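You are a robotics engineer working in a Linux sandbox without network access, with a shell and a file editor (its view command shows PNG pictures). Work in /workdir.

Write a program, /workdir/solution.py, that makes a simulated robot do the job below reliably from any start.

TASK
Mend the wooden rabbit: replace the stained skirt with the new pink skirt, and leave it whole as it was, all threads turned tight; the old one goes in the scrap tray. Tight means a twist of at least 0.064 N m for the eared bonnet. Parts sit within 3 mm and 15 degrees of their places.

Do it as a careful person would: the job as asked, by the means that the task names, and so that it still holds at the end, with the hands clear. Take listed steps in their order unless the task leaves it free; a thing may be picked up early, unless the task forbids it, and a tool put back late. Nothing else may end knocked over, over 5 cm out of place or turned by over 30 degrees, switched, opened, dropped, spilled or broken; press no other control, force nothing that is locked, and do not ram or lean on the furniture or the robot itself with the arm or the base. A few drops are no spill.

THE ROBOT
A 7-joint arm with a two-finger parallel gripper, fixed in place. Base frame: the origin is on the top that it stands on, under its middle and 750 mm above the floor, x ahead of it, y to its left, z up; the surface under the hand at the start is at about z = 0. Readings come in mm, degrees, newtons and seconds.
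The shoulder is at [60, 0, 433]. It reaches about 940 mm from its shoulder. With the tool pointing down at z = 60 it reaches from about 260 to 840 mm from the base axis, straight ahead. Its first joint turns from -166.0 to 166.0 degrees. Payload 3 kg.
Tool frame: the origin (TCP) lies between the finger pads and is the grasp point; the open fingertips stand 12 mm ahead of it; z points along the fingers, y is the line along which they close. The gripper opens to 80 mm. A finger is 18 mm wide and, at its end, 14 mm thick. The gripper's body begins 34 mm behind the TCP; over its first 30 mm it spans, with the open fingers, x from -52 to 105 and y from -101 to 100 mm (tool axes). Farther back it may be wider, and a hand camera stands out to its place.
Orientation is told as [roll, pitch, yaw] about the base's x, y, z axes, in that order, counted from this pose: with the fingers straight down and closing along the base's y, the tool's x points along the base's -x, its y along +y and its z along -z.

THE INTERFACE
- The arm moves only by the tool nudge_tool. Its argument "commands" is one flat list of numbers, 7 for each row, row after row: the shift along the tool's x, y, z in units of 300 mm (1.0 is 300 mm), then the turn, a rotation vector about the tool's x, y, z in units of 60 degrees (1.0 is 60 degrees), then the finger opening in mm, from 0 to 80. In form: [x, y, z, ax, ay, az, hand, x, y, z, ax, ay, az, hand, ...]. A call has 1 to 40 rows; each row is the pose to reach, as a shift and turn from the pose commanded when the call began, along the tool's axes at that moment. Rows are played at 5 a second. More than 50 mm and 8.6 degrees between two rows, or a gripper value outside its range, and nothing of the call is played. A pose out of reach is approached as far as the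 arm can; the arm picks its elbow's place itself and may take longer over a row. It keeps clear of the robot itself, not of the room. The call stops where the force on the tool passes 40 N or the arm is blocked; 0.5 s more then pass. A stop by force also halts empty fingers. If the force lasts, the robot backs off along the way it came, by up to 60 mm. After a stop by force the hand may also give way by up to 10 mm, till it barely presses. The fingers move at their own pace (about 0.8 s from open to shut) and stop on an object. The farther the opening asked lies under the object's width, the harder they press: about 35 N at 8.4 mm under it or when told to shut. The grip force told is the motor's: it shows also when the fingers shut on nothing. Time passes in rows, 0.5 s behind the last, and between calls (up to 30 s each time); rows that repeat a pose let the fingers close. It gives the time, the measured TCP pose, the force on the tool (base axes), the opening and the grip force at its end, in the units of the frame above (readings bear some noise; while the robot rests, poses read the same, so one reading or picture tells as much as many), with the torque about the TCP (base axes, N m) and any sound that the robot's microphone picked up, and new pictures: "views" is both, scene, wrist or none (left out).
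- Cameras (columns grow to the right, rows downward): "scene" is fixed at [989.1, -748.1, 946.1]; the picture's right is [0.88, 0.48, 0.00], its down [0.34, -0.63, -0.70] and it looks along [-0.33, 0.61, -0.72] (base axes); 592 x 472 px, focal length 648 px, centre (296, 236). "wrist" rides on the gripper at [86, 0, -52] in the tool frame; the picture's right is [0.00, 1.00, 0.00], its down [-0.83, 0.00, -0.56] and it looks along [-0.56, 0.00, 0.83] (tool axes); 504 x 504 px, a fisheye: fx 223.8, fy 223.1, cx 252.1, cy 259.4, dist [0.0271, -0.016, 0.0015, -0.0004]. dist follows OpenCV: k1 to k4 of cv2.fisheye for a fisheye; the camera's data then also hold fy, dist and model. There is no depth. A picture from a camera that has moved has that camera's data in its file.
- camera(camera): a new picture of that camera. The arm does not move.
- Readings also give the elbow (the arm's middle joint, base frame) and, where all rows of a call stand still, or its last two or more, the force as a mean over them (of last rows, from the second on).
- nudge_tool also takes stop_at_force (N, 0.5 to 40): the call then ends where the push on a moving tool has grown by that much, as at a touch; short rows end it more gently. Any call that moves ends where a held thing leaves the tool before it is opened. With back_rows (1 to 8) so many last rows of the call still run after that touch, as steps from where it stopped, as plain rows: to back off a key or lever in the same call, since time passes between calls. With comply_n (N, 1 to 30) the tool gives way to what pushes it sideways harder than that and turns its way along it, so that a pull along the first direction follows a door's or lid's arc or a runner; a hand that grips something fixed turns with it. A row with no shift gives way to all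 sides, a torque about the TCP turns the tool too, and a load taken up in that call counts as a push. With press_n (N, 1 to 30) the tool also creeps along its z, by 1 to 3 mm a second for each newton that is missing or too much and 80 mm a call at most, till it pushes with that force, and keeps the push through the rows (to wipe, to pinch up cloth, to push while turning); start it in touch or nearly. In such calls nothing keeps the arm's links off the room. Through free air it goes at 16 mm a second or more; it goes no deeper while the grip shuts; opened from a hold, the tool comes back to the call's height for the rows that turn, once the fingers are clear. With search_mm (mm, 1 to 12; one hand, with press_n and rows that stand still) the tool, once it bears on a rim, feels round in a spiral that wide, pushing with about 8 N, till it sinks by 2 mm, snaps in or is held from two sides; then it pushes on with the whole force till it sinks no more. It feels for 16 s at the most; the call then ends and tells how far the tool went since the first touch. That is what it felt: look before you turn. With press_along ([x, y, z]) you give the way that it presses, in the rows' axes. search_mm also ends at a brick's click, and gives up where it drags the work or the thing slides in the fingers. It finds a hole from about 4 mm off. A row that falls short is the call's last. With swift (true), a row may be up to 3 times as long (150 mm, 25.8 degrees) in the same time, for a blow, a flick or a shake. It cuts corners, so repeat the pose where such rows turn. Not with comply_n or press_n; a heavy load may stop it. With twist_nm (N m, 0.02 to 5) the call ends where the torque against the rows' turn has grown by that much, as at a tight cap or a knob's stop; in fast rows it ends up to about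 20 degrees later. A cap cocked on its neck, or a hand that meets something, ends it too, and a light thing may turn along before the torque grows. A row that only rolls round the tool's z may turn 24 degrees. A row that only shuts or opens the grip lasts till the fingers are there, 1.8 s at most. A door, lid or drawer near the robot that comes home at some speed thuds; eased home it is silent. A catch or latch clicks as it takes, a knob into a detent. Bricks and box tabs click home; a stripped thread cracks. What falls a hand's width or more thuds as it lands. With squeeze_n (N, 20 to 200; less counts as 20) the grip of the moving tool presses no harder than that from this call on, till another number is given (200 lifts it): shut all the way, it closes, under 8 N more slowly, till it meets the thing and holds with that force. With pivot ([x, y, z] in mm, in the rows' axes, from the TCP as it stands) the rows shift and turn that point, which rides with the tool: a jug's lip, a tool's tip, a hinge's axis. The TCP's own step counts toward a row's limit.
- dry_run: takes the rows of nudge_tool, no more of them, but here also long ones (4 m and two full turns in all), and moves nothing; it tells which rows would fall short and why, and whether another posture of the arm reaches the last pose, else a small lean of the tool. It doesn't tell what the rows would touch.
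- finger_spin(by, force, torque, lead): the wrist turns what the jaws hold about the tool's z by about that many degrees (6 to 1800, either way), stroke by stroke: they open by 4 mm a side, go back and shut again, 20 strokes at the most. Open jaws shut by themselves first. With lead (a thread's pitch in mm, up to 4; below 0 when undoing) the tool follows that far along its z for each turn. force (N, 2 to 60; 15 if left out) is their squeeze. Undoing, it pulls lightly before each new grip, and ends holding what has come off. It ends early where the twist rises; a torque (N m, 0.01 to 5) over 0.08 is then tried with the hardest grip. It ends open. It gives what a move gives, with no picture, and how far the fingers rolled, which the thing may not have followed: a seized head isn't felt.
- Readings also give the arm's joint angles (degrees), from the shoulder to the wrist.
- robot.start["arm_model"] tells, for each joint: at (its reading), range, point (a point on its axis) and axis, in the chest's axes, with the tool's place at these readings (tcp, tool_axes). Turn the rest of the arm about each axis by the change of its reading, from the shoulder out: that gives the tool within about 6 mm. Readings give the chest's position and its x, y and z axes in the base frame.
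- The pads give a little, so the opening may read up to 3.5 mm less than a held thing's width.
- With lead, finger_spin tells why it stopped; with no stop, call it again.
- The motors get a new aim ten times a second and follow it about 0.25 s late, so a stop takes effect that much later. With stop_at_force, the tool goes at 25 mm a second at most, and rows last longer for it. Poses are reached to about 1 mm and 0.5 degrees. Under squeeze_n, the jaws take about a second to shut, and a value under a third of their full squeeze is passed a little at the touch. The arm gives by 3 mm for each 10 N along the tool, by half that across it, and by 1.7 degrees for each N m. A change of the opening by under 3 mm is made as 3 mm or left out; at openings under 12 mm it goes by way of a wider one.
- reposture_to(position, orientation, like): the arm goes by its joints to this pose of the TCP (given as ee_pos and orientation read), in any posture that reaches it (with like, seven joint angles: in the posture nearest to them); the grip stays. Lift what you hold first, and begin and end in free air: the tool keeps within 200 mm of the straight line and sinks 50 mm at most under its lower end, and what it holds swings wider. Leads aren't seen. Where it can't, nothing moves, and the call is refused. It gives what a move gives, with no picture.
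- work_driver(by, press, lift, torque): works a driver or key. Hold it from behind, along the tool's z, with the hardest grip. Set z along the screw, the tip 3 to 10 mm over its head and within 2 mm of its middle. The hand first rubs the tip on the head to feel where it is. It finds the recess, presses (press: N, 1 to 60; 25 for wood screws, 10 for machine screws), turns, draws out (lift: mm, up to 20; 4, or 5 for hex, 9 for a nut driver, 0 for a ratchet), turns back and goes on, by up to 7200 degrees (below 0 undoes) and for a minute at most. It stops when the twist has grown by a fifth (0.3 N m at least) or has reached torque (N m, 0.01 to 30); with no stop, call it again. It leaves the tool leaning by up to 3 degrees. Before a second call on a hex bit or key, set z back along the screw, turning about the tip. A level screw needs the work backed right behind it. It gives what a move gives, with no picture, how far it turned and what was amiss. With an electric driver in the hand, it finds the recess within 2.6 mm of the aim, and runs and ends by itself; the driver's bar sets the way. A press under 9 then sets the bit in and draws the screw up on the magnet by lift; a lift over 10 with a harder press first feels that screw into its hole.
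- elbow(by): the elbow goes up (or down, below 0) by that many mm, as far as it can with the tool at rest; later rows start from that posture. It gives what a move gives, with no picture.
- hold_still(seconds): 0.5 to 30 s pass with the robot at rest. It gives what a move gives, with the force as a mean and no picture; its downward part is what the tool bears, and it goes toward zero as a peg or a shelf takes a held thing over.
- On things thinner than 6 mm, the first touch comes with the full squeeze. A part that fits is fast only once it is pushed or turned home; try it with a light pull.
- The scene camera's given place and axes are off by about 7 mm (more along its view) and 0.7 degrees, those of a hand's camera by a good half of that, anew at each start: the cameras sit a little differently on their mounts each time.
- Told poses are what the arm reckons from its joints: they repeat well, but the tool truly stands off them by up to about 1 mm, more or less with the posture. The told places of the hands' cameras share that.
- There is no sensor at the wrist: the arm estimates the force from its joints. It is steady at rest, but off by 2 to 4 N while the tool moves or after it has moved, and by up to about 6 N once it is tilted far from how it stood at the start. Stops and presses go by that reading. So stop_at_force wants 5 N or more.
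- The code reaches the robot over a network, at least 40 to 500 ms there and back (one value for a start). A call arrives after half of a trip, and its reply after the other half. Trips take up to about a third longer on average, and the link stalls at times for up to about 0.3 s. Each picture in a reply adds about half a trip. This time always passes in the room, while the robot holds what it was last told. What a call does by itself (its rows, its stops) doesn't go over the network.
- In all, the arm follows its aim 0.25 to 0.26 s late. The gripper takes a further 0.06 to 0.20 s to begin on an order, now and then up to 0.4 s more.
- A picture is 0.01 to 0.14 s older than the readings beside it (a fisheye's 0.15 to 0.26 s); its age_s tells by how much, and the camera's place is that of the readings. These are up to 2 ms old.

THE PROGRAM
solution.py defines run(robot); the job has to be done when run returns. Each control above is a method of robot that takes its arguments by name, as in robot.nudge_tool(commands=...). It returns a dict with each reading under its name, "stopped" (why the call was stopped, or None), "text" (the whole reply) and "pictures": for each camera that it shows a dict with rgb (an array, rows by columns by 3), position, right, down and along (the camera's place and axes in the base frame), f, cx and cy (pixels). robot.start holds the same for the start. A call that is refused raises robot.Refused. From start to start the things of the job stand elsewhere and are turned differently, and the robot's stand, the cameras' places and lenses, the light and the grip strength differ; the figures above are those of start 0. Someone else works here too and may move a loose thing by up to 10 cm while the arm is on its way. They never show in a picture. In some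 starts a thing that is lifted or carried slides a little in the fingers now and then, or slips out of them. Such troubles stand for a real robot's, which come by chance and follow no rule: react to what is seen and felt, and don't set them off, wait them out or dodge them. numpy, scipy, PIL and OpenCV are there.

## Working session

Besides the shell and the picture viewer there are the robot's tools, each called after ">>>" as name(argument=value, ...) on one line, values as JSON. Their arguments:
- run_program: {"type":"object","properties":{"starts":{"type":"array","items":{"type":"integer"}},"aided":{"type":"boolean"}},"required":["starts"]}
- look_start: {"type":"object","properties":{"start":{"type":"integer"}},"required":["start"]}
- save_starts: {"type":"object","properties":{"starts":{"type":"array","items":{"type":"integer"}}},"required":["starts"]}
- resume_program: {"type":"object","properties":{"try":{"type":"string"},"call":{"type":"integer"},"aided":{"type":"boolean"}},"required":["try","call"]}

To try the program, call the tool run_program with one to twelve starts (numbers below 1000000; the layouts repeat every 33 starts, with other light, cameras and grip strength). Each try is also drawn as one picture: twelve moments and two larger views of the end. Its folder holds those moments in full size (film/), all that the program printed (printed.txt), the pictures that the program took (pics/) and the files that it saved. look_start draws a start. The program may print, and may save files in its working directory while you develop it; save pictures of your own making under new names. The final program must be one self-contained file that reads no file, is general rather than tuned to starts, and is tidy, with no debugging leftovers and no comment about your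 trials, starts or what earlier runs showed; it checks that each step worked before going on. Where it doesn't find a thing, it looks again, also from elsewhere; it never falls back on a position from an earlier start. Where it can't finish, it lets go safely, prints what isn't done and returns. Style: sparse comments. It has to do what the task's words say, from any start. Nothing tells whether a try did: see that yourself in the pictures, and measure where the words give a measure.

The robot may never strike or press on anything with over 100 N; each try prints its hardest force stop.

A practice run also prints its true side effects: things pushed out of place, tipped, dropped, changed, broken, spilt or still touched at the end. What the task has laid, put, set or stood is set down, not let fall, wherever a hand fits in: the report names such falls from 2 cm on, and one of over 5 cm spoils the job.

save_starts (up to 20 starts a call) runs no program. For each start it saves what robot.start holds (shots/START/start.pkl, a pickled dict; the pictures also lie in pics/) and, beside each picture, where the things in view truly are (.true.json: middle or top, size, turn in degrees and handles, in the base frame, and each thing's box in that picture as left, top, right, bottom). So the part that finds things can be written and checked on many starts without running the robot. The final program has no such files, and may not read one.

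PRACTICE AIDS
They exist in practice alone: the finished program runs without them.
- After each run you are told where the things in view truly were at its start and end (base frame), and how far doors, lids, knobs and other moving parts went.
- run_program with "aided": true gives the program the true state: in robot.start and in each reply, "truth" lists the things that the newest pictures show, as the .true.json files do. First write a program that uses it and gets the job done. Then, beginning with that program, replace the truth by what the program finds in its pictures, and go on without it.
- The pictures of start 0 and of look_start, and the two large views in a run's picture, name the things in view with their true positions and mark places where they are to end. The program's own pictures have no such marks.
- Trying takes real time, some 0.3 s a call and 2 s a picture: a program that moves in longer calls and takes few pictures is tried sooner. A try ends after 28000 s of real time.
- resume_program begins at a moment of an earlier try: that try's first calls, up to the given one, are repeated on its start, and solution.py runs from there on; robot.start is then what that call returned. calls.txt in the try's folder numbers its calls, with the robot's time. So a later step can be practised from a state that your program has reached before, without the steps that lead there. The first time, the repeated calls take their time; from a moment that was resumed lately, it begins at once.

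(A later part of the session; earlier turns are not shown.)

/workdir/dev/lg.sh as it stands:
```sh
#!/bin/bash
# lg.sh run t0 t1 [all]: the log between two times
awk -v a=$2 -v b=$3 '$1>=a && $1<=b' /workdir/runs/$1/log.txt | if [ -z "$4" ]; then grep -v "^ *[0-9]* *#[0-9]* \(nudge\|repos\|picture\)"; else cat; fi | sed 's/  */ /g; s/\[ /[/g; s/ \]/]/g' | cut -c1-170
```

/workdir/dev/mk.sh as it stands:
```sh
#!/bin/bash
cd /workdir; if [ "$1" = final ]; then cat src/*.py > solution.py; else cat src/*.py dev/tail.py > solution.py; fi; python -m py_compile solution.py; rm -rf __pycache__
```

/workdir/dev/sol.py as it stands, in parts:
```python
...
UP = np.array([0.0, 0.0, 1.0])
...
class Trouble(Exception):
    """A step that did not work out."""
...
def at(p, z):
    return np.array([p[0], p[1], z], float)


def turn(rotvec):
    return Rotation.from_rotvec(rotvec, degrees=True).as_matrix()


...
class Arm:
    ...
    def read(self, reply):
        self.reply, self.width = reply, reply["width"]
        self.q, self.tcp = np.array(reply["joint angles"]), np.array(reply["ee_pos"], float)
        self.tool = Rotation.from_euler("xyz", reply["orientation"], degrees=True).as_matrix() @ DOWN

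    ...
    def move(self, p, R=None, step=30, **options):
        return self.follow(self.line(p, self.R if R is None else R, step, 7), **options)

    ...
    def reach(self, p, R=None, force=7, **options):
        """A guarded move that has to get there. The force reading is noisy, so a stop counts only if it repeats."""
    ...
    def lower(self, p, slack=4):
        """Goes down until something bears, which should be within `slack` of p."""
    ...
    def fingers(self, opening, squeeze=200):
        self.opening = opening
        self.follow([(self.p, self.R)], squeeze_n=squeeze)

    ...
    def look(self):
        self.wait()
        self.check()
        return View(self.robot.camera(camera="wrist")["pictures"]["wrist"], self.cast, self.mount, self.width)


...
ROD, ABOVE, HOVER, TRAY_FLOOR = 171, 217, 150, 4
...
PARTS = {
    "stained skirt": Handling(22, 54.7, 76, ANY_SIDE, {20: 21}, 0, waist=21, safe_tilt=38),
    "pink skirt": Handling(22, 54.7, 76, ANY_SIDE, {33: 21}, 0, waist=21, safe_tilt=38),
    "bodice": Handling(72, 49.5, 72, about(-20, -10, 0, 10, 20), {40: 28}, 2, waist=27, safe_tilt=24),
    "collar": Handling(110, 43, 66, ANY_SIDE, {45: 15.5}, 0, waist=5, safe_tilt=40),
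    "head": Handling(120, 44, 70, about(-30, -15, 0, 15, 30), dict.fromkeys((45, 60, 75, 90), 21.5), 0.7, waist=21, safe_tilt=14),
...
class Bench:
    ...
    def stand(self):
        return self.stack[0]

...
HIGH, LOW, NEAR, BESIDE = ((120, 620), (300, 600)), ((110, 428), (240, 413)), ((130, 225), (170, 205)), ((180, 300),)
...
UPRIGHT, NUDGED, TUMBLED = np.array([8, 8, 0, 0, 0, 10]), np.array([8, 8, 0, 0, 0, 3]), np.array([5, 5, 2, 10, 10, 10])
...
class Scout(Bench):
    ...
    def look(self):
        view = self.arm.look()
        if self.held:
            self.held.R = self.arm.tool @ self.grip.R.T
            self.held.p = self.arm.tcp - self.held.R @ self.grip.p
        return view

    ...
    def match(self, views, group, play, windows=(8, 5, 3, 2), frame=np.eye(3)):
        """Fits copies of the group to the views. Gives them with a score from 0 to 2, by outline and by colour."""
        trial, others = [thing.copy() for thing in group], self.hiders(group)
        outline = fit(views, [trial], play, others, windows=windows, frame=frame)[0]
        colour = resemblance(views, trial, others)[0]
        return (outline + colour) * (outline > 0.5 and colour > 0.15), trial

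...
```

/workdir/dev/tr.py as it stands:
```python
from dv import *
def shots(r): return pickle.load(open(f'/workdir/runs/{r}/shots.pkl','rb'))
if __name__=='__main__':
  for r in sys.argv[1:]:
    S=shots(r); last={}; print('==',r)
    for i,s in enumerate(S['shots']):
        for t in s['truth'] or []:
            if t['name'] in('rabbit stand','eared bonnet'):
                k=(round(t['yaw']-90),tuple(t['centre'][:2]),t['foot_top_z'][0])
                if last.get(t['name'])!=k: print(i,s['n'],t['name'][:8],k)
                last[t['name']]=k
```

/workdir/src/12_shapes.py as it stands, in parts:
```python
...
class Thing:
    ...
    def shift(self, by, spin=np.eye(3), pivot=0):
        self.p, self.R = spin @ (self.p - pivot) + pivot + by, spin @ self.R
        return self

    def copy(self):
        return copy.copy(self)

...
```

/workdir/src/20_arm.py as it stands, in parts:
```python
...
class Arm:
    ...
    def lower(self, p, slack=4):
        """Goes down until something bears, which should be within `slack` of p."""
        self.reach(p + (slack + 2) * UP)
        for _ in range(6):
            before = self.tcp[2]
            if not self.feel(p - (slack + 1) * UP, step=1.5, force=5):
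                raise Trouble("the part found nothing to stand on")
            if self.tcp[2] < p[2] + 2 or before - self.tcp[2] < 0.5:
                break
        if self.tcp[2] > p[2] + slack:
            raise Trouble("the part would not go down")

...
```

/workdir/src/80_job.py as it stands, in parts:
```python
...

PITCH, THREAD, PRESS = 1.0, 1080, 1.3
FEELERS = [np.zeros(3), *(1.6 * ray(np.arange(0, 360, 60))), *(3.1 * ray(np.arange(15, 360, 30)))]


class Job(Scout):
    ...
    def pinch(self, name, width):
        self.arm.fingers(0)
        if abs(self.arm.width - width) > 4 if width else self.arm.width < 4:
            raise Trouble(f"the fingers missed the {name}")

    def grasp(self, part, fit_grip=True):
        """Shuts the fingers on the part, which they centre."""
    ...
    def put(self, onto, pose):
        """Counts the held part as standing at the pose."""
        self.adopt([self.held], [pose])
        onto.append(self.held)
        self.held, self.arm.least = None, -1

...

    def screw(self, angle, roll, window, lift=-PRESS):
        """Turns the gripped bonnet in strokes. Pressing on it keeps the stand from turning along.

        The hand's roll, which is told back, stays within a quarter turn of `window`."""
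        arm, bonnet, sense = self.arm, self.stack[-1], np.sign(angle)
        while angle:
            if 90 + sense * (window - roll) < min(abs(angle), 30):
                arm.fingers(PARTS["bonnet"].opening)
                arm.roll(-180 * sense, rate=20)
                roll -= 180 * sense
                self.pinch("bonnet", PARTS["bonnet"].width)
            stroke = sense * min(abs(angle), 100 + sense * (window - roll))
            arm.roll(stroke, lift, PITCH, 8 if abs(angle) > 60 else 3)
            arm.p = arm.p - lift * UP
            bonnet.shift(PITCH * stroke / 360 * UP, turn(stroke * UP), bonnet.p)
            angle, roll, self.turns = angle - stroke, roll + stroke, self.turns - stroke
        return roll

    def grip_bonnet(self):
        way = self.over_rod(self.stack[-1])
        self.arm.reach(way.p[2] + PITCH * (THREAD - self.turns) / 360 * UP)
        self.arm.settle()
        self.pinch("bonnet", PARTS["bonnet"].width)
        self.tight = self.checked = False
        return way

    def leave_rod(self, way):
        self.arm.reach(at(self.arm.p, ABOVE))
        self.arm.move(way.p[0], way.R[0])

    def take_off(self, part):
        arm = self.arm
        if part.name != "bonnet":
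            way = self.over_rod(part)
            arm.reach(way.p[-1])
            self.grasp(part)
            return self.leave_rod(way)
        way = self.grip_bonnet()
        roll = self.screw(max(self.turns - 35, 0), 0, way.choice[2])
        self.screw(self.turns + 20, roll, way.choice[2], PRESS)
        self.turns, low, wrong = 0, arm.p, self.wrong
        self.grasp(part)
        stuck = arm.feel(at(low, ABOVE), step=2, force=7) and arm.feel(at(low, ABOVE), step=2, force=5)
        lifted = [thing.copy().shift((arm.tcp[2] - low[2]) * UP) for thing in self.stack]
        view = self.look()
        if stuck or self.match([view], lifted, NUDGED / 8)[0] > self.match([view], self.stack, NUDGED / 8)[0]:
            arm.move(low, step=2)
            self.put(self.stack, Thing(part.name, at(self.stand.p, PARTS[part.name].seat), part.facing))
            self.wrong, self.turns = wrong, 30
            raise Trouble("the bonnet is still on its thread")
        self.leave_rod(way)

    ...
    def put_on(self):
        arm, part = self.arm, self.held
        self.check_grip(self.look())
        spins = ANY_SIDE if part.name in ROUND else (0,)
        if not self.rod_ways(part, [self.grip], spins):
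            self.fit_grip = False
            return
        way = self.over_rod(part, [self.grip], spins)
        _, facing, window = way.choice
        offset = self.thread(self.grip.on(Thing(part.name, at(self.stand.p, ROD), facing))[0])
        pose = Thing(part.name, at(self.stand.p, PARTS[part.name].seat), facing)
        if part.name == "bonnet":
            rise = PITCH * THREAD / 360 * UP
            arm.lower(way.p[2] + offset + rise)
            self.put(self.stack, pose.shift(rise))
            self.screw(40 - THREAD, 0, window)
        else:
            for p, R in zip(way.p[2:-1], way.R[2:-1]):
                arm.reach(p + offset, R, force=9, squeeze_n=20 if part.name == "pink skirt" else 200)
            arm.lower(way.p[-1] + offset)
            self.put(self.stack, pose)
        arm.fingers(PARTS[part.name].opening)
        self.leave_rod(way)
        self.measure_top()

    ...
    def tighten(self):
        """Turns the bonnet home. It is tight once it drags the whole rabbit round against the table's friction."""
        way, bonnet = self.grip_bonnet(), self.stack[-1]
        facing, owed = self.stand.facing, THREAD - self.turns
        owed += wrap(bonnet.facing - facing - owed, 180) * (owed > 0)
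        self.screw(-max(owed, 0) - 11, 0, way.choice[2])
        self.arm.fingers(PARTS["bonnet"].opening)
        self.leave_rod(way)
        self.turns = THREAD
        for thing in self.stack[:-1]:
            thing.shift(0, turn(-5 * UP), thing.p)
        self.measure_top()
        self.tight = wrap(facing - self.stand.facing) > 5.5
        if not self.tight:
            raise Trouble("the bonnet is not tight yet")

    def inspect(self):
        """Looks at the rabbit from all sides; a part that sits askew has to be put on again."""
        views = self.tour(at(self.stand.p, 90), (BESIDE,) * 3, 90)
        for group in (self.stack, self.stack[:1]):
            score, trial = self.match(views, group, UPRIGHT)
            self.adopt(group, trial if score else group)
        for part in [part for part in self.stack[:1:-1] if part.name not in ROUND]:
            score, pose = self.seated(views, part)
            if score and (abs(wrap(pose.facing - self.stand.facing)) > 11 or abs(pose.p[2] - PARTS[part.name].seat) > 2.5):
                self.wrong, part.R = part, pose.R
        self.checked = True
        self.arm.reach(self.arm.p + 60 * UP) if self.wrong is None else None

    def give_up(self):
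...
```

```bash
cd /workdir/dev; python tr.py 024_start0 024_start2 024_start3 024_start6; cd ..; dev/lg.sh 024_start0 175 260 all | cut -c1-130 | head -70
```

```text
== 024_start0
0 1 rabbit s (-51, (641.0, -31.0), 0.0)
0 1 eared bo (-51, (641.0, -31.0), 161.0)
10 68 rabbit s (-52, (640.0, -32.0), 0.0)
10 68 eared bo (-212, (640.0, -32.0), 163.0)
11 76 rabbit s (-52, (641.0, -31.0), 0.0)
11 76 eared bo (-212, (641.0, -31.0), 163.0)
13 89 rabbit s (-52, (642.0, -32.0), 15.0)
13 89 eared bo (-164, (643.0, -32.0), 178.0)
14 97 rabbit s (-52, (643.0, -32.0), 0.0)
14 97 eared bo (-164, (643.0, -32.0), 164.0)
20 132 rabbit s (-52, (644.0, -31.0), 12.0)
20 132 eared bo (-113, (644.0, -31.0), 176.0)
21 140 rabbit s (-52, (643.0, -32.0), 0.0)
21 140 eared bo (-113, (643.0, -32.0), 164.0)
23 154 rabbit s (-51, (642.0, -34.0), 0.0)
23 154 eared bo (-66, (642.0, -34.0), 164.0)
26 175 eared bo (-16, (644.0, -36.0), 179.0)
27 179 eared bo (-66, (697.0, -10.0), 179.0)
28 183 eared bo (-180, (640.0, -409.0), 111.0)
== 024_start2
0 1 rabbit s (-20, (666.0, -167.0), 0.0)
0 1 eared bo (-20, (666.0, -167.0), 161.0)
10 67 eared bo (-184, (666.0, -167.0), 163.0)
14 98 eared bo (-183, (666.0, -167.0), 163.0)
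24 177 eared bo (-182, (666.0, -167.0), 163.0)
36 255 rabbit s (-17, (664.0, -168.0), 0.0)
36 255 eared bo (-81, (664.0, -168.0), 164.0)
39 281 rabbit s (-14, (663.0, -165.0), 14.0)
39 281 eared bo (-32, (663.0, -165.0), 178.0)
40 289 rabbit s (-14, (662.0, -167.0), 0.0)
40 289 eared bo (-31, (662.0, -167.0), 164.0)
42 306 eared bo (20, (664.0, -166.0), 178.0)
43 310 eared bo (-210, (694.0, -111.0), 179.0)
44 314 eared bo (60, (717.0, -344.0), 109.0)
== 024_start3
0 1 rabbit s (16, (633.0, -61.0), 0.0)
0 1 eared bo (16, (633.0, -61.0), 161.0)
10 63 rabbit s (17, (634.0, -61.0), 0.0)
10 63 eared bo (35, (634.0, -62.0), 176.0)
11 67 eared bo (16, (650.0, -119.0), 177.0)
12 70 eared bo (-45, (621.0, -459.0), 116.0)
== 024_start6
0 1 rabbit s (-8, (627.0, -32.0), 0.0)
0 1 eared bo (-8, (627.0, -32.0), 161.0)
10 65 rabbit s (-8, (626.0, -30.0), 0.0)
10 65 eared bo (-168, (626.0, -31.0), 163.0)
11 74 rabbit s (-8, (627.0, -30.0), 0.0)
11 74 eared bo (-168, (627.0, -30.0), 163.0)
13 87 rabbit s (-7, (627.0, -31.0), 16.0)
13 87 eared bo (-120, (627.0, -31.0), 179.0)
14 95 rabbit s (-7, (627.0, -31.0), 0.0)
14 95 eared bo (-120, (627.0, -31.0), 164.0)
16 108 rabbit s (-7, (627.0, -32.0), 14.0)
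16 108 eared bo (-73, (626.0, -32.0), 178.0)
17 117 rabbit s (-7, (629.0, -32.0), 0.0)
17 117 eared bo (-73, (629.0, -32.0), 164.0)
19 130 rabbit s (-7, (629.0, -32.0), 14.0)
19 130 eared bo (-25, (629.0, -32.0), 178.0)
20 138 rabbit s (-7, (629.0, -32.0), 0.0)
20 138 eared bo (-25, (629.0, -32.0), 164.0)
22 151 eared bo (27, (630.0, -31.0), 179.0)
23 155 eared bo (-23, (652.0, 24.0), 179.0)
24 158 eared bo (-270, (568.0, 165.0), 111.0)
 176 #87 nudge 7 f7 [642.1, -30.1, 217.6] F [-0.8, -0.7, -7.9] Tz -0.21 w 5.8 [-35 28 32 119 -24 39 -93] 
 177 #89 picture 13
 177 match1 1.31 mv [0.8 -1.6 -0.] stand at [643 -32 15] err [1. 0.3 -0.5] f -52 df -2 tilt 0/0
 177 match1 0.00 mv [-0.2 0.8 0.] stand at [642 -29 0] err [-0. 2.7 -15.] f -52 df -2 tilt 0/0
 180 #90 nudge 7 [642.3, -29.9, 203.8] F [-1.3, -2.1, -6.9] Tz 0.12 w 5.8 [-34 30 31 119 -25 37 -92] 
 180 TROUBLE in take_off Trouble('the bonnet is still on its thread')
 180 RECOVER cpu 22
 183 #92 nudge 1 [642.2, -29.7, 204.4] F [0.4, -0.8, 0.9] Tz 0.05 w 65.6 [-34 30 31 119 -25 37 -92] 
 184 #93 nudge 3 f9 [642.1, -29.4, 218.2] F [-0.4, -0.6, 1.7] Tz 0.02 w 65.6 [-35 28 32 120 -24 38 -93] 
 184 TAKE_OFF bonnet cpu 22
 186 #94 repos 0 [625.8, 26.6, 216.7] F [-1.0, -1.3, 0.8] Tz 0.0 w 65.6 [-28 26 31 123 -21 36 -88] 
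 186 went way 1 of 17 cost 0.5 heading -74 dip 90 dq [0 0 0 0 1 0 -1]
 188 #95 nudge 1 [626.4, 27.9, 216.8] F [-1.2, -1.7, 1.6] Tz 0.04 w 49.6 [-28 26 31 123 -21 36 -88] 
 189 #97 picture 14
 189 match1 0.00 mv [1.3 -2.1 0.] stand at [644 -32 0] err [0.5 -0.2 0.] f -52 df -2 tilt 0/0
 189 TROUBLE in take_off Trouble('the stand is not where it was')
 189 RECOVER cpu 22
 192 #99 nudge 1 [626.4, 27.9, 216.7] F [-1.1, -1.7, 1.6] Tz 0.05 w 65.6 [-28 26 31 123 -21 36 -88] 
 192 FIND stand cpu 22
 194 #100 repos 0 [650.1, 11.9, 297.2] F [0.2, -0.8, 1.5] Tz -0.04 w 65.6 [-27 16 28 123 -12 37 -78] 
 195 #101 repos 0 [630.0, -50.9, 375.6] F [-0.5, -1.6, 1.0] Tz -0.17 w 65.6 [-20 8 15 118 -2 55 -64] 
 195 went way 0 of 690 cost -4.0 heading -120 dip 90 dq [1 0 -1 0 0 0 0]
 196 #103 picture 15
 199 #104 repos 0 [599.7, -9.0, 605.5] F [0.5, -1.1, 0.7] Tz -0.07 w 65.6 [-62 -25 49 113 27 67 11] 
 202 #105 repos 0 [654.5, -9.0, 375.6] F [0.1, -0.9, 0.9] Tz 0.07 w 65.6 [-111 -58 90 108 59 81 83] 
 202 went way 439 of 690 cost -5.6 heading 60 dip 90 dq [0 2 1 0 -2 -1 1]
 203 #107 picture 16
 206 #108 repos 0 [508.9, 47.2, 361.4] F [0.3, -0.7, 1.8] Tz 0.08 w 65.6 [-72 -41 73 139 45 64 3] 
 206 went way 359 of 690 cost -5.1 heading 150 dip 90 dq [0 -1 0 0 1 1 -1]
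 207 #110 picture 17
 207 search 0.51 stand at [645 -31 0] err [2.2 0.9 0.] f -52 df -2 tilt 0/0
 207 match3 1.29 mv [-1.6 -0.9 0.] stand at [644 -32 0] err [0.6 0. 0.] f -52 df -1 tilt 0/0
 207 TAKE_OFF bonnet cpu 24
 213 #111 repos 0 [626.5, 25.4, 216.7] F [1.0, -1.4, 1.9] Tz 0.17 w 65.6 [-111 -57 109 119 66 60 -144] 
 213 went way 0 of 16 cost 0.8 heading -73 dip 90 dq [-1 2 1 0 -2 -2 0]
 214 #112 nudge 1 [626.5, 25.5, 216.8] F [1.0, -1.4, 1.9] Tz 0.16 w 49.6 [-111 -57 109 119 66 60 -144] 
 215 #114 picture 18
 215 match1 1.11 mv [-0.4 0.1 0.] stand at [643 -32 0] err [0.2 0.1 0.] f -52 df -2 tilt 0/0
 216 #115 nudge 1 [626.5, 25.4, 217.2] F [0.3, -2.9, 1.3] Tz 0.16 w 49.6 [-111 -57 108 119 66 60 -143] 
 219 #116 nudge 12 f7 [643.0, -32.1, 216.8] F [-0.9, -2.5, 1.4] Tz 0.24 w 49.6 [-119 -57 110 115 65 61 -148] 
 220 #118 picture 19
 220 match1 1.12 mv [-0.1 1.4 0.] stand at [643 -30 0] err [0.1 1.5 0.] f -52 df -1 tilt 0/0
 222 #119 nudge 1 [642.9, -30.1, 216.9] F [0.2, -2.0, 1.6] Tz 0.22 w 49.6 [-119 -57 110 115 65 61 -149] 
 223 #120 nudge 3 f7 [642.8, -29.8, 203.1] F [0.1, -1.3, 1.0] Tz 0.04 w 49.6 [-120 -58 111 115 66 60 -149] 
 224 #121 nudge 1 [643.5, -30.7, 203.0] F [-0.8, -1.8, 1.6] Tz 0.01 w 49.6 [-120 -58 112 115 66 60 -150] 
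 226 #122 nudge 1 [643.3, -30.7, 202.7] F [-0.7, -1.7, 1.8] Tz 0.05 w 5.8 [-120 -58 112 115 66 60 -150] 
 229 #123 nudge 15 [643.2, -30.8, 202.8] F [0.0, -1.7, -1.6] Tz 0.14 w 5.8 [-122 -54 114 115 62 57 -188] 
 230 #124 nudge 1 [643.3, -30.8, 204.2] F [-0.3, -1.4, 1.9] Tz 0.05 w 50.3 [-122 -54 114 115 62 57 -188] 
 233 #125 nudge 10 [643.5, -30.7, 204.7] F [0.3, -1.5, 1.2] Tz 0.02 w 50.3 [-116 -70 104 114 76 70 -12] 
 235 #126 nudge 1 [643.2, -31.0, 204.7] F [-0.3, -1.6, 0.9] Tz 0.06 w 5.8 [-116 -70 104 114 76 70 -12] 
 236 #127 nudge 5 [643.2, -31.0, 204.7] F [-1.1, -2.8, -1.2] Tz 0.0 w 5.8 [-116 -69 104 114 75 70 -22] 
 237 #128 nudge 1 [643.2, -31.0, 204.7] F [-1.4, -2.5, -1.3] Tz 0.0 w 5.8 [-116 -69 104 114 75 70 -22] 
 239 #129 nudge 7 f7 [642.6, -31.0, 210.1] F [-0.2, -1.4, -7.6] Tz -0.04 w 5.8 [-116 -68 104 114 75 70 -22] stopped in row 6: FSTO
 240 #130 nudge 4 f5 [643.7, -30.5, 217.4] F [-0.4, -1.7, -8.3] Tz -0.22 w 5.8 [-116 -68 103 114 74 70 -22] 
 242 #132 picture 20
 242 match1 1.38 mv [0.6 -0.2 0.] stand at [644 -31 14] err [-0.3 0.4 2.3] f -52 df -1 tilt 0/0
 242 match1 0.00 mv [1.4 -0.6 0.] stand at [644 -31 0] err [0.5 -0. -12.] f -52 df -1 tilt 0/0
 244 #133 nudge 7 [643.8, -31.0, 204.8] F [-0.5, -1.1, -3.9] Tz 0.22 w 5.8 [-117 -69 104 114 75 69 -22] 
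 244 TROUBLE in take_off Trouble('the bonnet is still on its thread')
 244 RECOVER cpu 25
 247 #135 nudge 1 [643.8, -30.8, 203.6] F [0.0, -1.0, 0.7] Tz 0.11 w 66.3 [-117 -69 104 114 75 69 -22] 
 248 #136 nudge 3 f9 [643.4, -31.2, 217.7] F [0.4, -2.0, 0.7] Tz -0.06 w 66.3 [-116 -68 103 114 74 70 -22] 
 248 TAKE_OFF bonnet cpu 25
 250 #137 repos 0 [698.4, -53.7, 216.9] F [0.0, -1.7, 1.3] Tz 0.03 w 66.3 [-127 -68 107 102 70 70 -19] 
 250 went way 0 of 16 cost 0.6 heading 157 dip 90 dq [0 1 1 0 -1 -1 0]
 251 #138 nudge 1 [698.3, -53.6, 216.8] F [-0.4, -1.3, 0.9] Tz -0.01 w 50.3 [-127 -68 107 102 70 70 -19] 
 252 #140 picture 21
 252 match1 1.23 mv [0.6 -0.5 0.] stand at [644 -31 0] err [0.7 1. 0.] f -52 df -1 tilt 0/0
 253 #141 nudge 1 [698.7, -54.7, 216.8] F [-0.2, -2.5, 1.3] Tz -0.02 w 50.3 [-127 -68 107 102 70 69 -18] 
 256 #142 nudge 12 f7 [643.7, -31.0, 217.4] F [-0.5, -1.9, 2.0] Tz 0.23 w 50.3 [-117 -64 105 115 71 66 -21] 
```

```bash
cd /workdir; python - <<'E'
import re
s=open('src/80_job.py').read()
a=s.index('    def screw(self, angle, roll, window'); b=s.index('    def grip_bonnet')
s=s[:a]+'''    def screw(self, way, *spells):
        """Turns the gripped bonnet in strokes, by each spell's angle and drawn up by its lift.

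        Pressing on the bonnet instead keeps the stand from turning along."""
        arm, bonnet, roll, lifted = self.arm, self.stack[-1], -way.choice[2], 0
        for angle, lift in spells:
            sense = np.sign(angle)
            while angle:
                if 90 - sense * roll < min(abs(angle), 30):
                    arm.fingers(PARTS["bonnet"].opening)
                    arm.roll(-180 * sense, -lifted, rate=20)
                    roll, lifted = roll - 180 * sense, 0
                    self.pinch("bonnet", PARTS["bonnet"].width)
                stroke = sense * min(abs(angle), 100 - sense * roll)
                arm.roll(stroke, lift - lifted, PITCH, 8 if abs(angle) > 60 else 3)
                bonnet.shift(PITCH * stroke / 360 * UP, turn(stroke * UP), bonnet.p)
                angle, roll, lifted, self.turns = angle - stroke, roll + stroke, lift, max(self.turns - stroke, 0)

'''+s[b:]
a=s.index('        roll = self.screw(max('); b=s.index('        self.leave_rod(way)\n\n    def thread')
s=s[:a]+'''        self.screw(way, (max(self.turns - 35, 0), -PRESS), (55 if self.turns else 180, PRESS))
        low, wrong = arm.p, self.wrong
        self.grasp(part)
        arm.move(at(low, ABOVE), step=2)
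        lifted, view = [thing.copy().shift((ABOVE - low[2] - 1) * UP) for thing in self.stack], self.look()
        if self.match([view], lifted, NUDGED / 8)[0] > self.match([view], self.stack, NUDGED / 8)[0]:
            arm.move(low - 2 * PRESS * UP, step=1)
            self.put(self.stack, Thing(part.name, at(self.stand.p, PARTS[part.name].seat + RISE), part.facing))
            self.wrong = wrong
            raise Trouble("the bonnet is still on its thread")
'''+s[b:]
s=s.replace('''PITCH, THREAD, PRESS = 1.0, 1080, 1.3
''','''PITCH, THREAD, PRESS = 1.0, 1080, 1.3
RISE = PITCH * THREAD / 360
''')
s=s.replace('''            rise = PITCH * THREAD / 360 * UP
            arm.lower(way.p[2] + offset + rise)
            self.put(self.stack, pose.shift(rise))
            self.screw(40 - THREAD, 0, window)
''','''            arm.lower(way.p[2] + offset + RISE * UP)
            self.put(self.stack, pose.shift(RISE * UP))
            self.screw(way, (40 - THREAD, 0))
''')
s=s.replace('''        _, facing, window = way.choice
        offset''','''        facing = way.choice[1]
        offset''')
s=s.replace("self.screw(-max(owed, 0) - 11, 0, way.choice[2])","self.screw(way, (-max(owed, 0) - 11, -PRESS))")
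s=s.replace("(BESIDE,) * 3, 90)","(BESIDE,) * 3 + (LOW,), 90)")
s=s.replace("        self.arm.reach(self.arm.p + 60 * UP) if self.wrong is None else None\n","")
open('src/80_job.py','w').write(s)
E
grep -n "def put_on" -A25 src_v1/80_job.py; grep -n "lower" -B3 -A6 src_v1/80_job.py | sed -n 1,60p
```

```text
181:    def put_on(self):
182-        arm, part = self.arm, self.held
183-        self.check_grip(self.look())
184-        spins = ANY_SIDE if part.name in ("pink skirt", "collar") else (0,)
185-        _, facing, window = self.go(self.rod_ways(part, [self.grip], spins)).choice
186-        view, facing = self.look(), facing - self.stand.facing
187-        self.check_grip(view)
188-        self.locate(self.stack, view)
189-        facing += self.stand.facing
190-        way = rod_way(part.name, self.grip, self.stand, facing)
191-        arm.move(way.p[0], way.R[0])
192-        offset = self.thread(self.grip.tool(at(self.stand.p, ROD), facing)[0])
193-        if part.name == "bonnet":
194-            self.screw(-THREAD - 8, 0, window)
195-            facing -= 8
196-            for thing in self.stack:
197-                thing.shift(0, turn(-8 * UP), thing.p)
198-        else:
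199-            for p, R in zip(way.p[2:-1], way.R[2:-1]):
200-                arm.reach(p + offset, R, force=9, squeeze_n=20 if part.name == "pink skirt" else 200)
201-            arm.lower(way.p[-1] + offset)
202-        self.release(self.stack, at(self.stand.p, SEATS[part.name]), facing)
203-        arm.reach(at(arm.p, ABOVE))
204-        arm.move(arm.p - 60 * ahead(arm.R))
205-        self.locate(self.stack)
206-
121-        self.check_grip(self.look())
122-        p, R = self.grip.tool(foot, facing)
123-        arm.move(at(p, HOVER), R)
124:        arm.lower(p)
125-        self.release(self.loose, foot, facing)
126-        arm.reach(at(p, 90))
127-        arm.move(at(p, HOVER))
128-        self.locate([part])
129-
130-    def scrap(self):
--
198-        else:
199-            for p, R in zip(way.p[2:-1], way.R[2:-1]):
200-                arm.reach(p + offset, R, force=9, squeeze_n=20 if part.name == "pink skirt" else 200)
201:            arm.lower(way.p[-1] + offset)
202-        self.release(self.stack, at(self.stand.p, SEATS[part.name]), facing)
203-        arm.reach(at(arm.p, ABOVE))
204-        arm.move(arm.p - 60 * ahead(arm.R))
205-        self.locate(self.stack)
206-
207-
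```

```bash
cd /workdir; python - <<'E'
s=open('src/80_job.py').read()
s=s.replace("self.screw(way, (40 - THREAD, 0))","self.screw(way, (40 - THREAD, -PRESS))")
open('src/80_job.py','w').write(s)
s=open('src/20_arm.py').read()
s=s.replace('''        self.reach(p + (slack + 2) * UP)
''','''        if self.p[2] > p[2] + slack + 2:
            self.reach(p + (slack + 2) * UP)
''')
open('src/20_arm.py','w').write(s)
E
dev/mk.sh
```

```text
(no output)
```

>>> run_program(starts=[1], aided=true)

```text
start 1: the program ran to its end; ended at 1242 s after 819 calls; force stops 0; side effects: none; picture: runs/025_start1/film.png
truly, at the start (base frame, mm): rabbit stand middle [719.0, -58.0, 86.0], turned 89.0 degrees; pink skirt middle [619.0, -234.0, 25.0], turned 96.0 degrees; blue bodice middle [722.0, -58.0, 91.0], turned 89.0 degrees; ruff collar middle [719.0, -58.0, 115.0], turned 89.0 degrees; wooden rabbit head middle [722.0, -58.0, 140.0], turned 89.0 degrees; eared bonnet middle [719.0, -58.0, 194.0], turned 89.0 degrees; stained skirt middle [719.0, -58.0, 47.0], turned 89.0 degrees; scrap tray top [660.0, 125.0, 4.0], turned 90.0 degrees; ball of yarn middle [379.0, 67.0, 104.0], turned -70.0 degrees; ball of yarn middle [427.0, 153.0, 55.0], turned 99.0 degrees; ball of yarn middle [320.0, 137.0, 48.0], turned -94.0 degrees; wicker basket middle [390.0, 70.0, 43.0], turned -82.0 degrees; ball of yarn middle [448.0, 1.0, 49.0], turned -83.0 degrees; ball of yarn middle [337.0, -14.0, 53.0], turned 110.0 degrees; scrap tray middle [660.0, 125.0, 11.0], turned 90.0 degrees; doll ear middle [269.0, -163.0, 224.0], turned to 0.1 degrees (shut -60.0, open 60.0)
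truly, at the end (base frame, mm): rabbit stand middle [719.0, -58.0, 86.0], turned 90.0 degrees; pink skirt middle [781.0, -224.0, 24.0], turned 49.0 degrees; blue bodice middle [714.0, -418.0, 19.0], turned 49.0 degrees; ruff collar middle [559.0, -117.0, 5.0], turned 105.0 degrees; wooden rabbit head middle [727.0, 44.0, 20.0], turned -160.0 degrees; eared bonnet middle [559.0, 198.0, 33.0], turned -165.0 degrees; stained skirt middle [653.0, 126.0, 29.0], turned -13.0 degrees; scrap tray top [660.0, 125.0, 4.0], turned 90.0 degrees; ball of yarn middle [448.0, 1.0, 49.0], turned -83.0 degrees; scrap tray middle [660.0, 125.0, 11.0], turned 90.0 degrees; ball of yarn middle [379.0, 67.0, 104.0], turned -70.0 degrees; doll ear middle [269.0, -163.0, 224.0], turned to 0.1 degrees (shut -60.0, open 60.0); ball of yarn middle [337.0, -14.0, 53.0], turned 110.0 degrees; wicker basket middle [390.0, 70.0, 43.0], turned -82.0 degrees
truly, parts that move: doll ear turns from -60 (shut) to 60 (open) degrees: 0.1 at the start, 0.1 to 0.1 on the way, 0.1 at the end; far doll arm turns from -40 (shut) to 170 (open) degrees: 0 at the start, 0 to 0 on the way, 0 at the end; doll ear turns from -60 (shut) to 60 (open) degrees: 0.1 at the start, 0.1 to 0.1 on the way, 0.1 at the end; doll ear turns from -60 (shut) to 60 (open) degrees: 0.1 at the start, 0.1 to 0.1 on the way, 0.1 at the end
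the part slipped in the fingers; trying again
the part found nothing to stand on; trying again
the part found nothing to stand on; trying again
the stand is not where it was; trying again
the stand is not where it was; trying again
the stand is not where it was; trying again
the stand is not where it was; trying again
the stand is not where it was; trying again
the stand is not where it was; trying again
the stand is not where it was; trying again
the stand is not where it was; trying again
the stand is not where it was; trying again
the stand is not where it was; trying again
the stand is not where it was; trying again
the stand is not where it was; trying again
the part slipped in the fingers; trying again
the stand is not where it was; trying again
the part slipped in the fingers; trying again
the stand is not where it was; trying again
the stand is not where it was; trying again
the stand is not where it was; trying again
the stand is not where it was; trying again
the stand is not where it was; trying again
the stand is not where it was; trying again
the pink skirt has slid in the fingers; trying again
something is in the hand's way; trying again
something is in the hand's way; trying again
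something is in the hand's way; trying again
something is in the hand's way; trying again
the part slipped in the fingers; trying again
Giving up: too much went wrong.
Not done: the pink skirt is not on the rabbit; the bodice is not on the rabbit; the collar is not on the rabbit; the head is not on the rabbit; the bonnet is not on the rabbit; the bonnet is not tight.
```

```bash
cd /workdir; dev/lg.sh 025_start1 36 520 | cut -c1-140
```

```text
 49 went way 0 of 17 cost 0.8 heading -91 dip 90 dq [0 0 0 0 0 0 0]
 52 match1 1.45 mv [0.1 0. 0.] stand at [719 -58 0] err [-0.5 -0.5 0.] f -1 df 0 tilt 0/0
 57 match1 1.39 mv [-0.2 0.4 0.] stand at [718 -58 0] err [-0.7 -0.1 0.] f -1 df 1 tilt 0/0
 138 match1 0.00 mv [0.4 -0.8 0.] stand at [719 -59 12] err [-0.2 -0.8 11.6] f 0 df -1 tilt 0/0
 138 match1 1.38 mv [0.1 0.5 -0.] stand at [718 -58 0] err [-0.5 0.5 0.] f 0 df -0 tilt 0/0
 140 PARK held bonnet cpu 20
 141 match1 1.48 mv [-0.3 0.2 1.7] bonnet at [719 2 179] err [-0.3 0.1 0.9] f 0 df -0 tilt 0/0
 147 went way 0 of 370 cost 3.8 heading 15 dip 89 dq [0 0 0 0 0 0 0]
 148 match1 1.62 mv [-0.9 -0.6 0.1] bonnet at [559 197 112] err [0.6 -0.5 1.6] f -255 df -0 tilt 0/1
 162 match1 1.44 mv [-0.8 -0.3 0.] bonnet at [558 198 0] err [-0.6 -0.5 0.] f -255 df 0 tilt 0/0
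 162 TAKE_OFF head cpu 23
 164 went way 0 of 169 cost 0.4 heading -0 dip 75 dq [-1 0 1 0 -1 0 0]
 167 match1 1.51 mv [-0. -0.5 -0.] stand at [718 -59 0] err [-0.7 -0.5 0.] f 0 df -1 tilt 0/0
 172 match1 1.38 mv [-0.5 -0.1 0.] stand at [718 -59 0] err [-1.2 -0.6 0.] f 0 df 0 tilt 0/0
 184 PARK held head cpu 24
 185 match1 1.27 mv [1.2 -0.7 1.3] head at [659 -61 197] err [0.2 -0.7 1.7] f 0 df -1 tilt 1/0
 190 TROUBLE in park Slip('the part slipped in the fingers')
 190 RECOVER held head cpu 26
 195 FIND head cpu 26
 197 went way 14 of 657 cost -4.1 heading -60 dip 55 dq [-2 0 2 0 0 0 0]
 202 went way 301 of 657 cost -6.0 heading 120 dip 60 dq [-1 0 1 0 0 0 0]
 206 went way 330 of 657 cost -5.0 heading 180 dip 60 dq [2 1 -4 0 2 0 -1]
 207 match3 1.36 mv [1.1 0.5 0.] stand at [719 -58 0] err [-0.1 -0.1 0.] f 0 df 1 tilt 0/0
 207 SEATED head cpu 27
 207 match3 0.00 mv [-0.1 0. -0.5] head at [719 -58 120] err [-8.2 -102.1 119.5] f -250 df 40 tilt 0/97
 207 match3 0.00 mv [0.1 -0. 0.5] head at [719 -58 121] err [-8.1 -102.2 120.6] f -250 df 6 tilt 0/97
 207 match3 0.00 mv [-0.2 0. -1.8] head at [719 -58 118] err [-8.3 -102.1 118.3] f -250 df 138 tilt 0/97
 210 went way 1 of 531 cost -3.9 heading -150 dip 60 dq [-1 0 1 0 -1 0 0]
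 216 went way 167 of 531 cost -7.7 heading 60 dip 55 dq [0 0 0 0 0 0 0]
 222 went way 276 of 531 cost -6.0 heading 60 dip 90 dq [1 0 -1 0 1 0 -1]
 223 LYING head cpu 30
 223 match3 1.30 mv [-5.1 2.3 2.7] head at [718 44 3] err [-3.4 -0.3 2.1] f -250 df -113 tilt 15/97
 223 match3 0.00 mv [-1.6 0.6 1.9] head at [722 42 2] err [-2.9 -0.3 1.7] f -250 df -92 tilt 8/97
 223 match3 1.18 mv [-1.1 -0.2 2.2] head at [722 44 2] err [-3.1 -0.3 2.2] f -250 df -170 tilt 4/97
 223 match3 1.28 mv [11.3 -2.8 0.2] head at [735 41 40] err [-2.8 -0.3 3.4] f -250 df -120 tilt 147/97
 223 match3 1.07 mv [-3.1 -1.4 3.6] head at [723 43 44] err [-3.3 -0.4 3.7] f -250 df 123 tilt 178/97
 223 match3 1.37 mv [-0.1 1.3 -1.1] head at [733 27 32] err [-2.9 -1.2 3.1] f -250 df -107 tilt 116/97
 223 match3 1.31 mv [2.9 2.3 1.4] head at [726 62 15] err [-3. -0.6 2.7] f -250 df -130 tilt 68/97
 223 match3 1.31 mv [2.4 1.7 -1.5] head at [716 37 5] err [-3.5 -0.5 2.4] f -250 df -114 tilt 29/97
 223 match3 1.31 mv [-0.9 -1.2 -1.1] head at [711 43 7] err [-3.6 -0.2 2.6] f -250 df -116 tilt 38/97
 223 match3 1.33 mv [-2.6 -1.8 2.] head at [739 43 37] err [-2.6 -0.3 3.7] f -250 df -119 tilt 133/97
 223 match3 1.28 mv [0.2 1.6 -0.2] head at [718 33 6] err [-3.4 -0.8 2.4] f -250 df -104 tilt 36/97
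 223 TAKE_OFF collar cpu 39
 236 went way 0 of 87 cost 0.5 heading 76 dip 45 dq [1 1 -2 0 1 1 0]
 238 match1 1.54 mv [-0.1 -0.8 0.] stand at [719 -59 0] err [-0.3 -0.9 0.] f 0 df 0 tilt 0/0
 244 match1 1.53 mv [-0.2 0.4 0.] stand at [719 -58 0] err [-0.4 -0.5 0.] f 0 df -0 tilt 0/0
 256 PARK held collar cpu 40
 258 match1 1.42 mv [-0.1 -0.1 1.2] collar at [700 -127 202] err [0.1 -1.6 1.3] f 0 df 0 tilt 0/0
 261 went way 0 of 259 cost 3.0 heading 90 dip 51 dq [-1 0 1 0 0 0 0]
 262 match1 1.49 mv [0. 0.1 -0.3] collar at [559 -117 136] err [-0.1 -0.8 3.9] f 15 df 1 tilt 5/6
 278 match1 1.72 mv [-0. -0.6 -0.] collar at [559 -118 0] err [-0. -0.9 -0.] f 15 df 1 tilt 0/0
 278 TAKE_OFF bodice cpu 42
 281 went way 0 of 30 cost 2.0 heading 10 dip 40 dq [1 0 -1 0 0 0 0]
 283 match1 1.42 mv [-0.6 -0.1 -0.] stand at [718 -59 0] err [-1.1 -0.5 0.] f 0 df -0 tilt 0/0
 289 match1 1.52 mv [0.2 0.1 0.] stand at [718 -58 0] err [-0.9 -0.4 0.] f 0 df -0 tilt 0/0
 303 PARK held bodice cpu 42
 304 match1 1.44 mv [0.1 -0.3 -0.2] bodice at [649 -71 189] err [-0.2 -0.9 0.2] f 0 df -0 tilt 1/0
 308 went way 0 of 192 cost 3.7 heading -30 dip 41 dq [0 0 0 0 -1 0 1]
 309 match1 1.46 mv [-0.1 -0.3 -0.3] bodice at [709 -417 121] err [-0.9 -1.1 0.3] f -40 df -0 tilt 0/1
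 324 match1 1.49 mv [1. 0.8 0.] bodice at [710 -416 0] err [-1.1 -0.6 0.] f -41 df 0 tilt 0/0
 324 TAKE_OFF stained skirt cpu 44
 328 went way 0 of 18 cost 2.3 heading 90 dip 20 dq [0 0 1 0 0 0 0]
 330 match1 1.48 mv [0.9 -0.2 0.] stand at [719 -59 0] err [-0. -0.6 0.] f 0 df -0 tilt 0/0
 335 match1 1.54 mv [0.1 -0.2 0.] stand at [719 -59 0] err [0. -0.8 0.] f 0 df -0 tilt 0/0
 354 SCRAP held stained skirt cpu 44
 355 match1 1.54 mv [-0.2 -0.7 -0.5] stained skirt at [718 -129 196] err [0.1 -1.3 -0.4] f 0 df 0 tilt 0/0
 359 went way 0 of 148 cost 4.0 heading 165 dip 55 dq [-1 0 1 0 -1 0 0]
 360 match1 1.56 mv [1. -1.2 0.] tray at [660.6 125.2 0.] f90
 366 match1 1.57 mv [0.2 -0.1 0.] tray at [660.8 125.1 0.] f90
 373 TROUBLE in scrap Trouble('the part found nothing to stand on')
 373 RECOVER held stained skirt cpu 45
 383 SCRAP held stained skirt cpu 45
 384 match1 0.00 mv [9. -0.9 0.9] stained skirt at [683 121 200] err [1.5 -0.3 10.5] f 77 df 3 tilt 44/12
 386 went way 6 of 148 cost 3.9 heading -135 dip 55 dq [0 0 0 0 0 0 0]
 388 match1 1.62 mv [-1. -0.6 0.] tray at [659.8 124.5 0.] f90
 392 match1 1.72 mv [0.1 0.2 0.] tray at [659.9 124.7 0.] f90
 400 TROUBLE in scrap Trouble('the part found nothing to stand on')
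 400 RECOVER held stained skirt cpu 46
 410 SCRAP held stained skirt cpu 46
 411 match1 0.00 mv [5.2 7.2 1.1] stained skirt at [675 142 201] err [0.3 1. 9.7] f -223 df 1 tilt 44/12
 415 went way 17 of 148 cost 4.5 heading -15 dip 55 dq [0 0 0 0 1 0 -1]
 416 match1 1.60 mv [-0.7 -0.6 -0.] tray at [659.2 124.1 0.] f90
 421 match1 1.62 mv [0.1 -0.1 0.] tray at [659.3 124. 0.] f90
 435 match1 1.47 mv [7. -1.9 0.] stained skirt at [652 126 4] err [-0.6 -0.2 0.] f -103 df -1 tilt 0/0
 435 FETCH pink skirt cpu 46
 439 went way 2 of 30 cost 1.2 heading -83 dip 33 dq [0 0 0 0 0 0 0]
 441 match1 1.64 mv [-0.3 0.2 0.] pink skirt at [619 -235 0] err [0. -0.6 0.] f 6 df 1 tilt 0/0
 447 match1 1.64 mv [-0.2 0.3 0.] pink skirt at [619 -234 0] err [-0.2 -0.3 0.] f 6 df 1 tilt 0/0
 458 PUT_ON held pink skirt cpu 47
 459 match1 1.50 mv [-0.4 -0.6 -1.5] pink skirt at [618 -235 127] err [-0.4 -0.3 -1.6] f 6 df 2 tilt 1/0
 465 went way 0 of 18 cost 1.8 heading 73 dip 34 dq [0 0 0 0 0 0 0]
 466 match1 1.55 mv [-0.7 -0.9 -0.3] pink skirt at [699 -126 194] err [0.6 -1.1 -0.9] f -197 df 3 tilt 0/1
 466 match1 1.53 mv [-0. 0.5 0.] stand at [719 -58 0] err [0. -0.4 0.] f 0 df -0 tilt 0/0
 471 match1 0.00 mv [0. 0. 0.] stand at [719 -58 0] err [0. -0.4 0.] f 0 df -0 tilt 0/0
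 471 TROUBLE in put_on Trouble('the stand is not where it was')
 471 RECOVER held pink skirt cpu 48
 473 FIND stand held pink skirt cpu 48
 475 went way 11 of 520 cost -4.0 heading 60 dip 55 dq [-1 0 1 0 0 0 0]
 480 went way 307 of 520 cost -6.0 heading -120 dip 60 dq [1 0 -2 0 1 0 -1]
 484 went way 263 of 520 cost -4.8 heading -60 dip 90 dq [1 0 -1 0 1 0 0]
 485 search 0.60 stand at [718 -56 0] err [-1. 1.6 0.] f 0 df -0 tilt 0/0
 485 match3 1.52 mv [0.7 -1.2 0.] stand at [719 -58 0] err [-0.3 0.4 0.] f 0 df -1 tilt 0/0
 485 PUT_ON held pink skirt cpu 49
 487 match1 1.43 mv [-0.2 -0.8 -0.3] pink skirt at [721 -63 364] err [-0.8 -0.1 0.] f 29 df 2 tilt 56/57
 493 went way 0 of 19 cost 1.2 heading 72 dip 34 dq [0 0 0 0 0 0 0]
 494 match1 1.54 mv [-0.6 -0.7 0.3] pink skirt at [696 -125 195] err [0.2 -1.1 -0.1] f -199 df 6 tilt 1/1
 494 match1 1.50 mv [0.7 -0.5 0.] stand at [719 -58 0] err [0.4 -0.2 0.] f 0 df -1 tilt 0/0
 499 match1 0.00 mv [0. 0. 0.] stand at [719 -58 0] err [0.4 -0.2 0.] f 0 df -1 tilt 0/0
 499 TROUBLE in put_on Trouble('the stand is not where it was')
 499 RECOVER held pink skirt cpu 50
 501 FIND stand held pink skirt cpu 50
 503 went way 8 of 519 cost -4.0 heading 60 dip 55 dq [-1 0 1 0 0 0 0]
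 508 went way 312 of 519 cost -6.0 heading -120 dip 60 dq [1 0 -1 0 1 0 0]
 512 went way 265 of 519 cost -4.8 heading -60 dip 90 dq [1 -1 -2 0 1 -1 0]
 513 search 0.59 stand at [719 -58 0] err [0.4 -0.2 0.] f 0 df -1 tilt 0/0
 513 match3 1.54 mv [-0.7 0.6 0.] stand at [719 -58 0] err [-0.2 0.5 0.] f 0 df -1 tilt 0/0
 513 PUT_ON held pink skirt cpu 51
 515 match1 1.42 mv [-0.2 -0.5 -0.4] pink skirt at [722 -63 364] err [-1.1 -0.1 0.7] f 29 df 3 tilt 56/57
```

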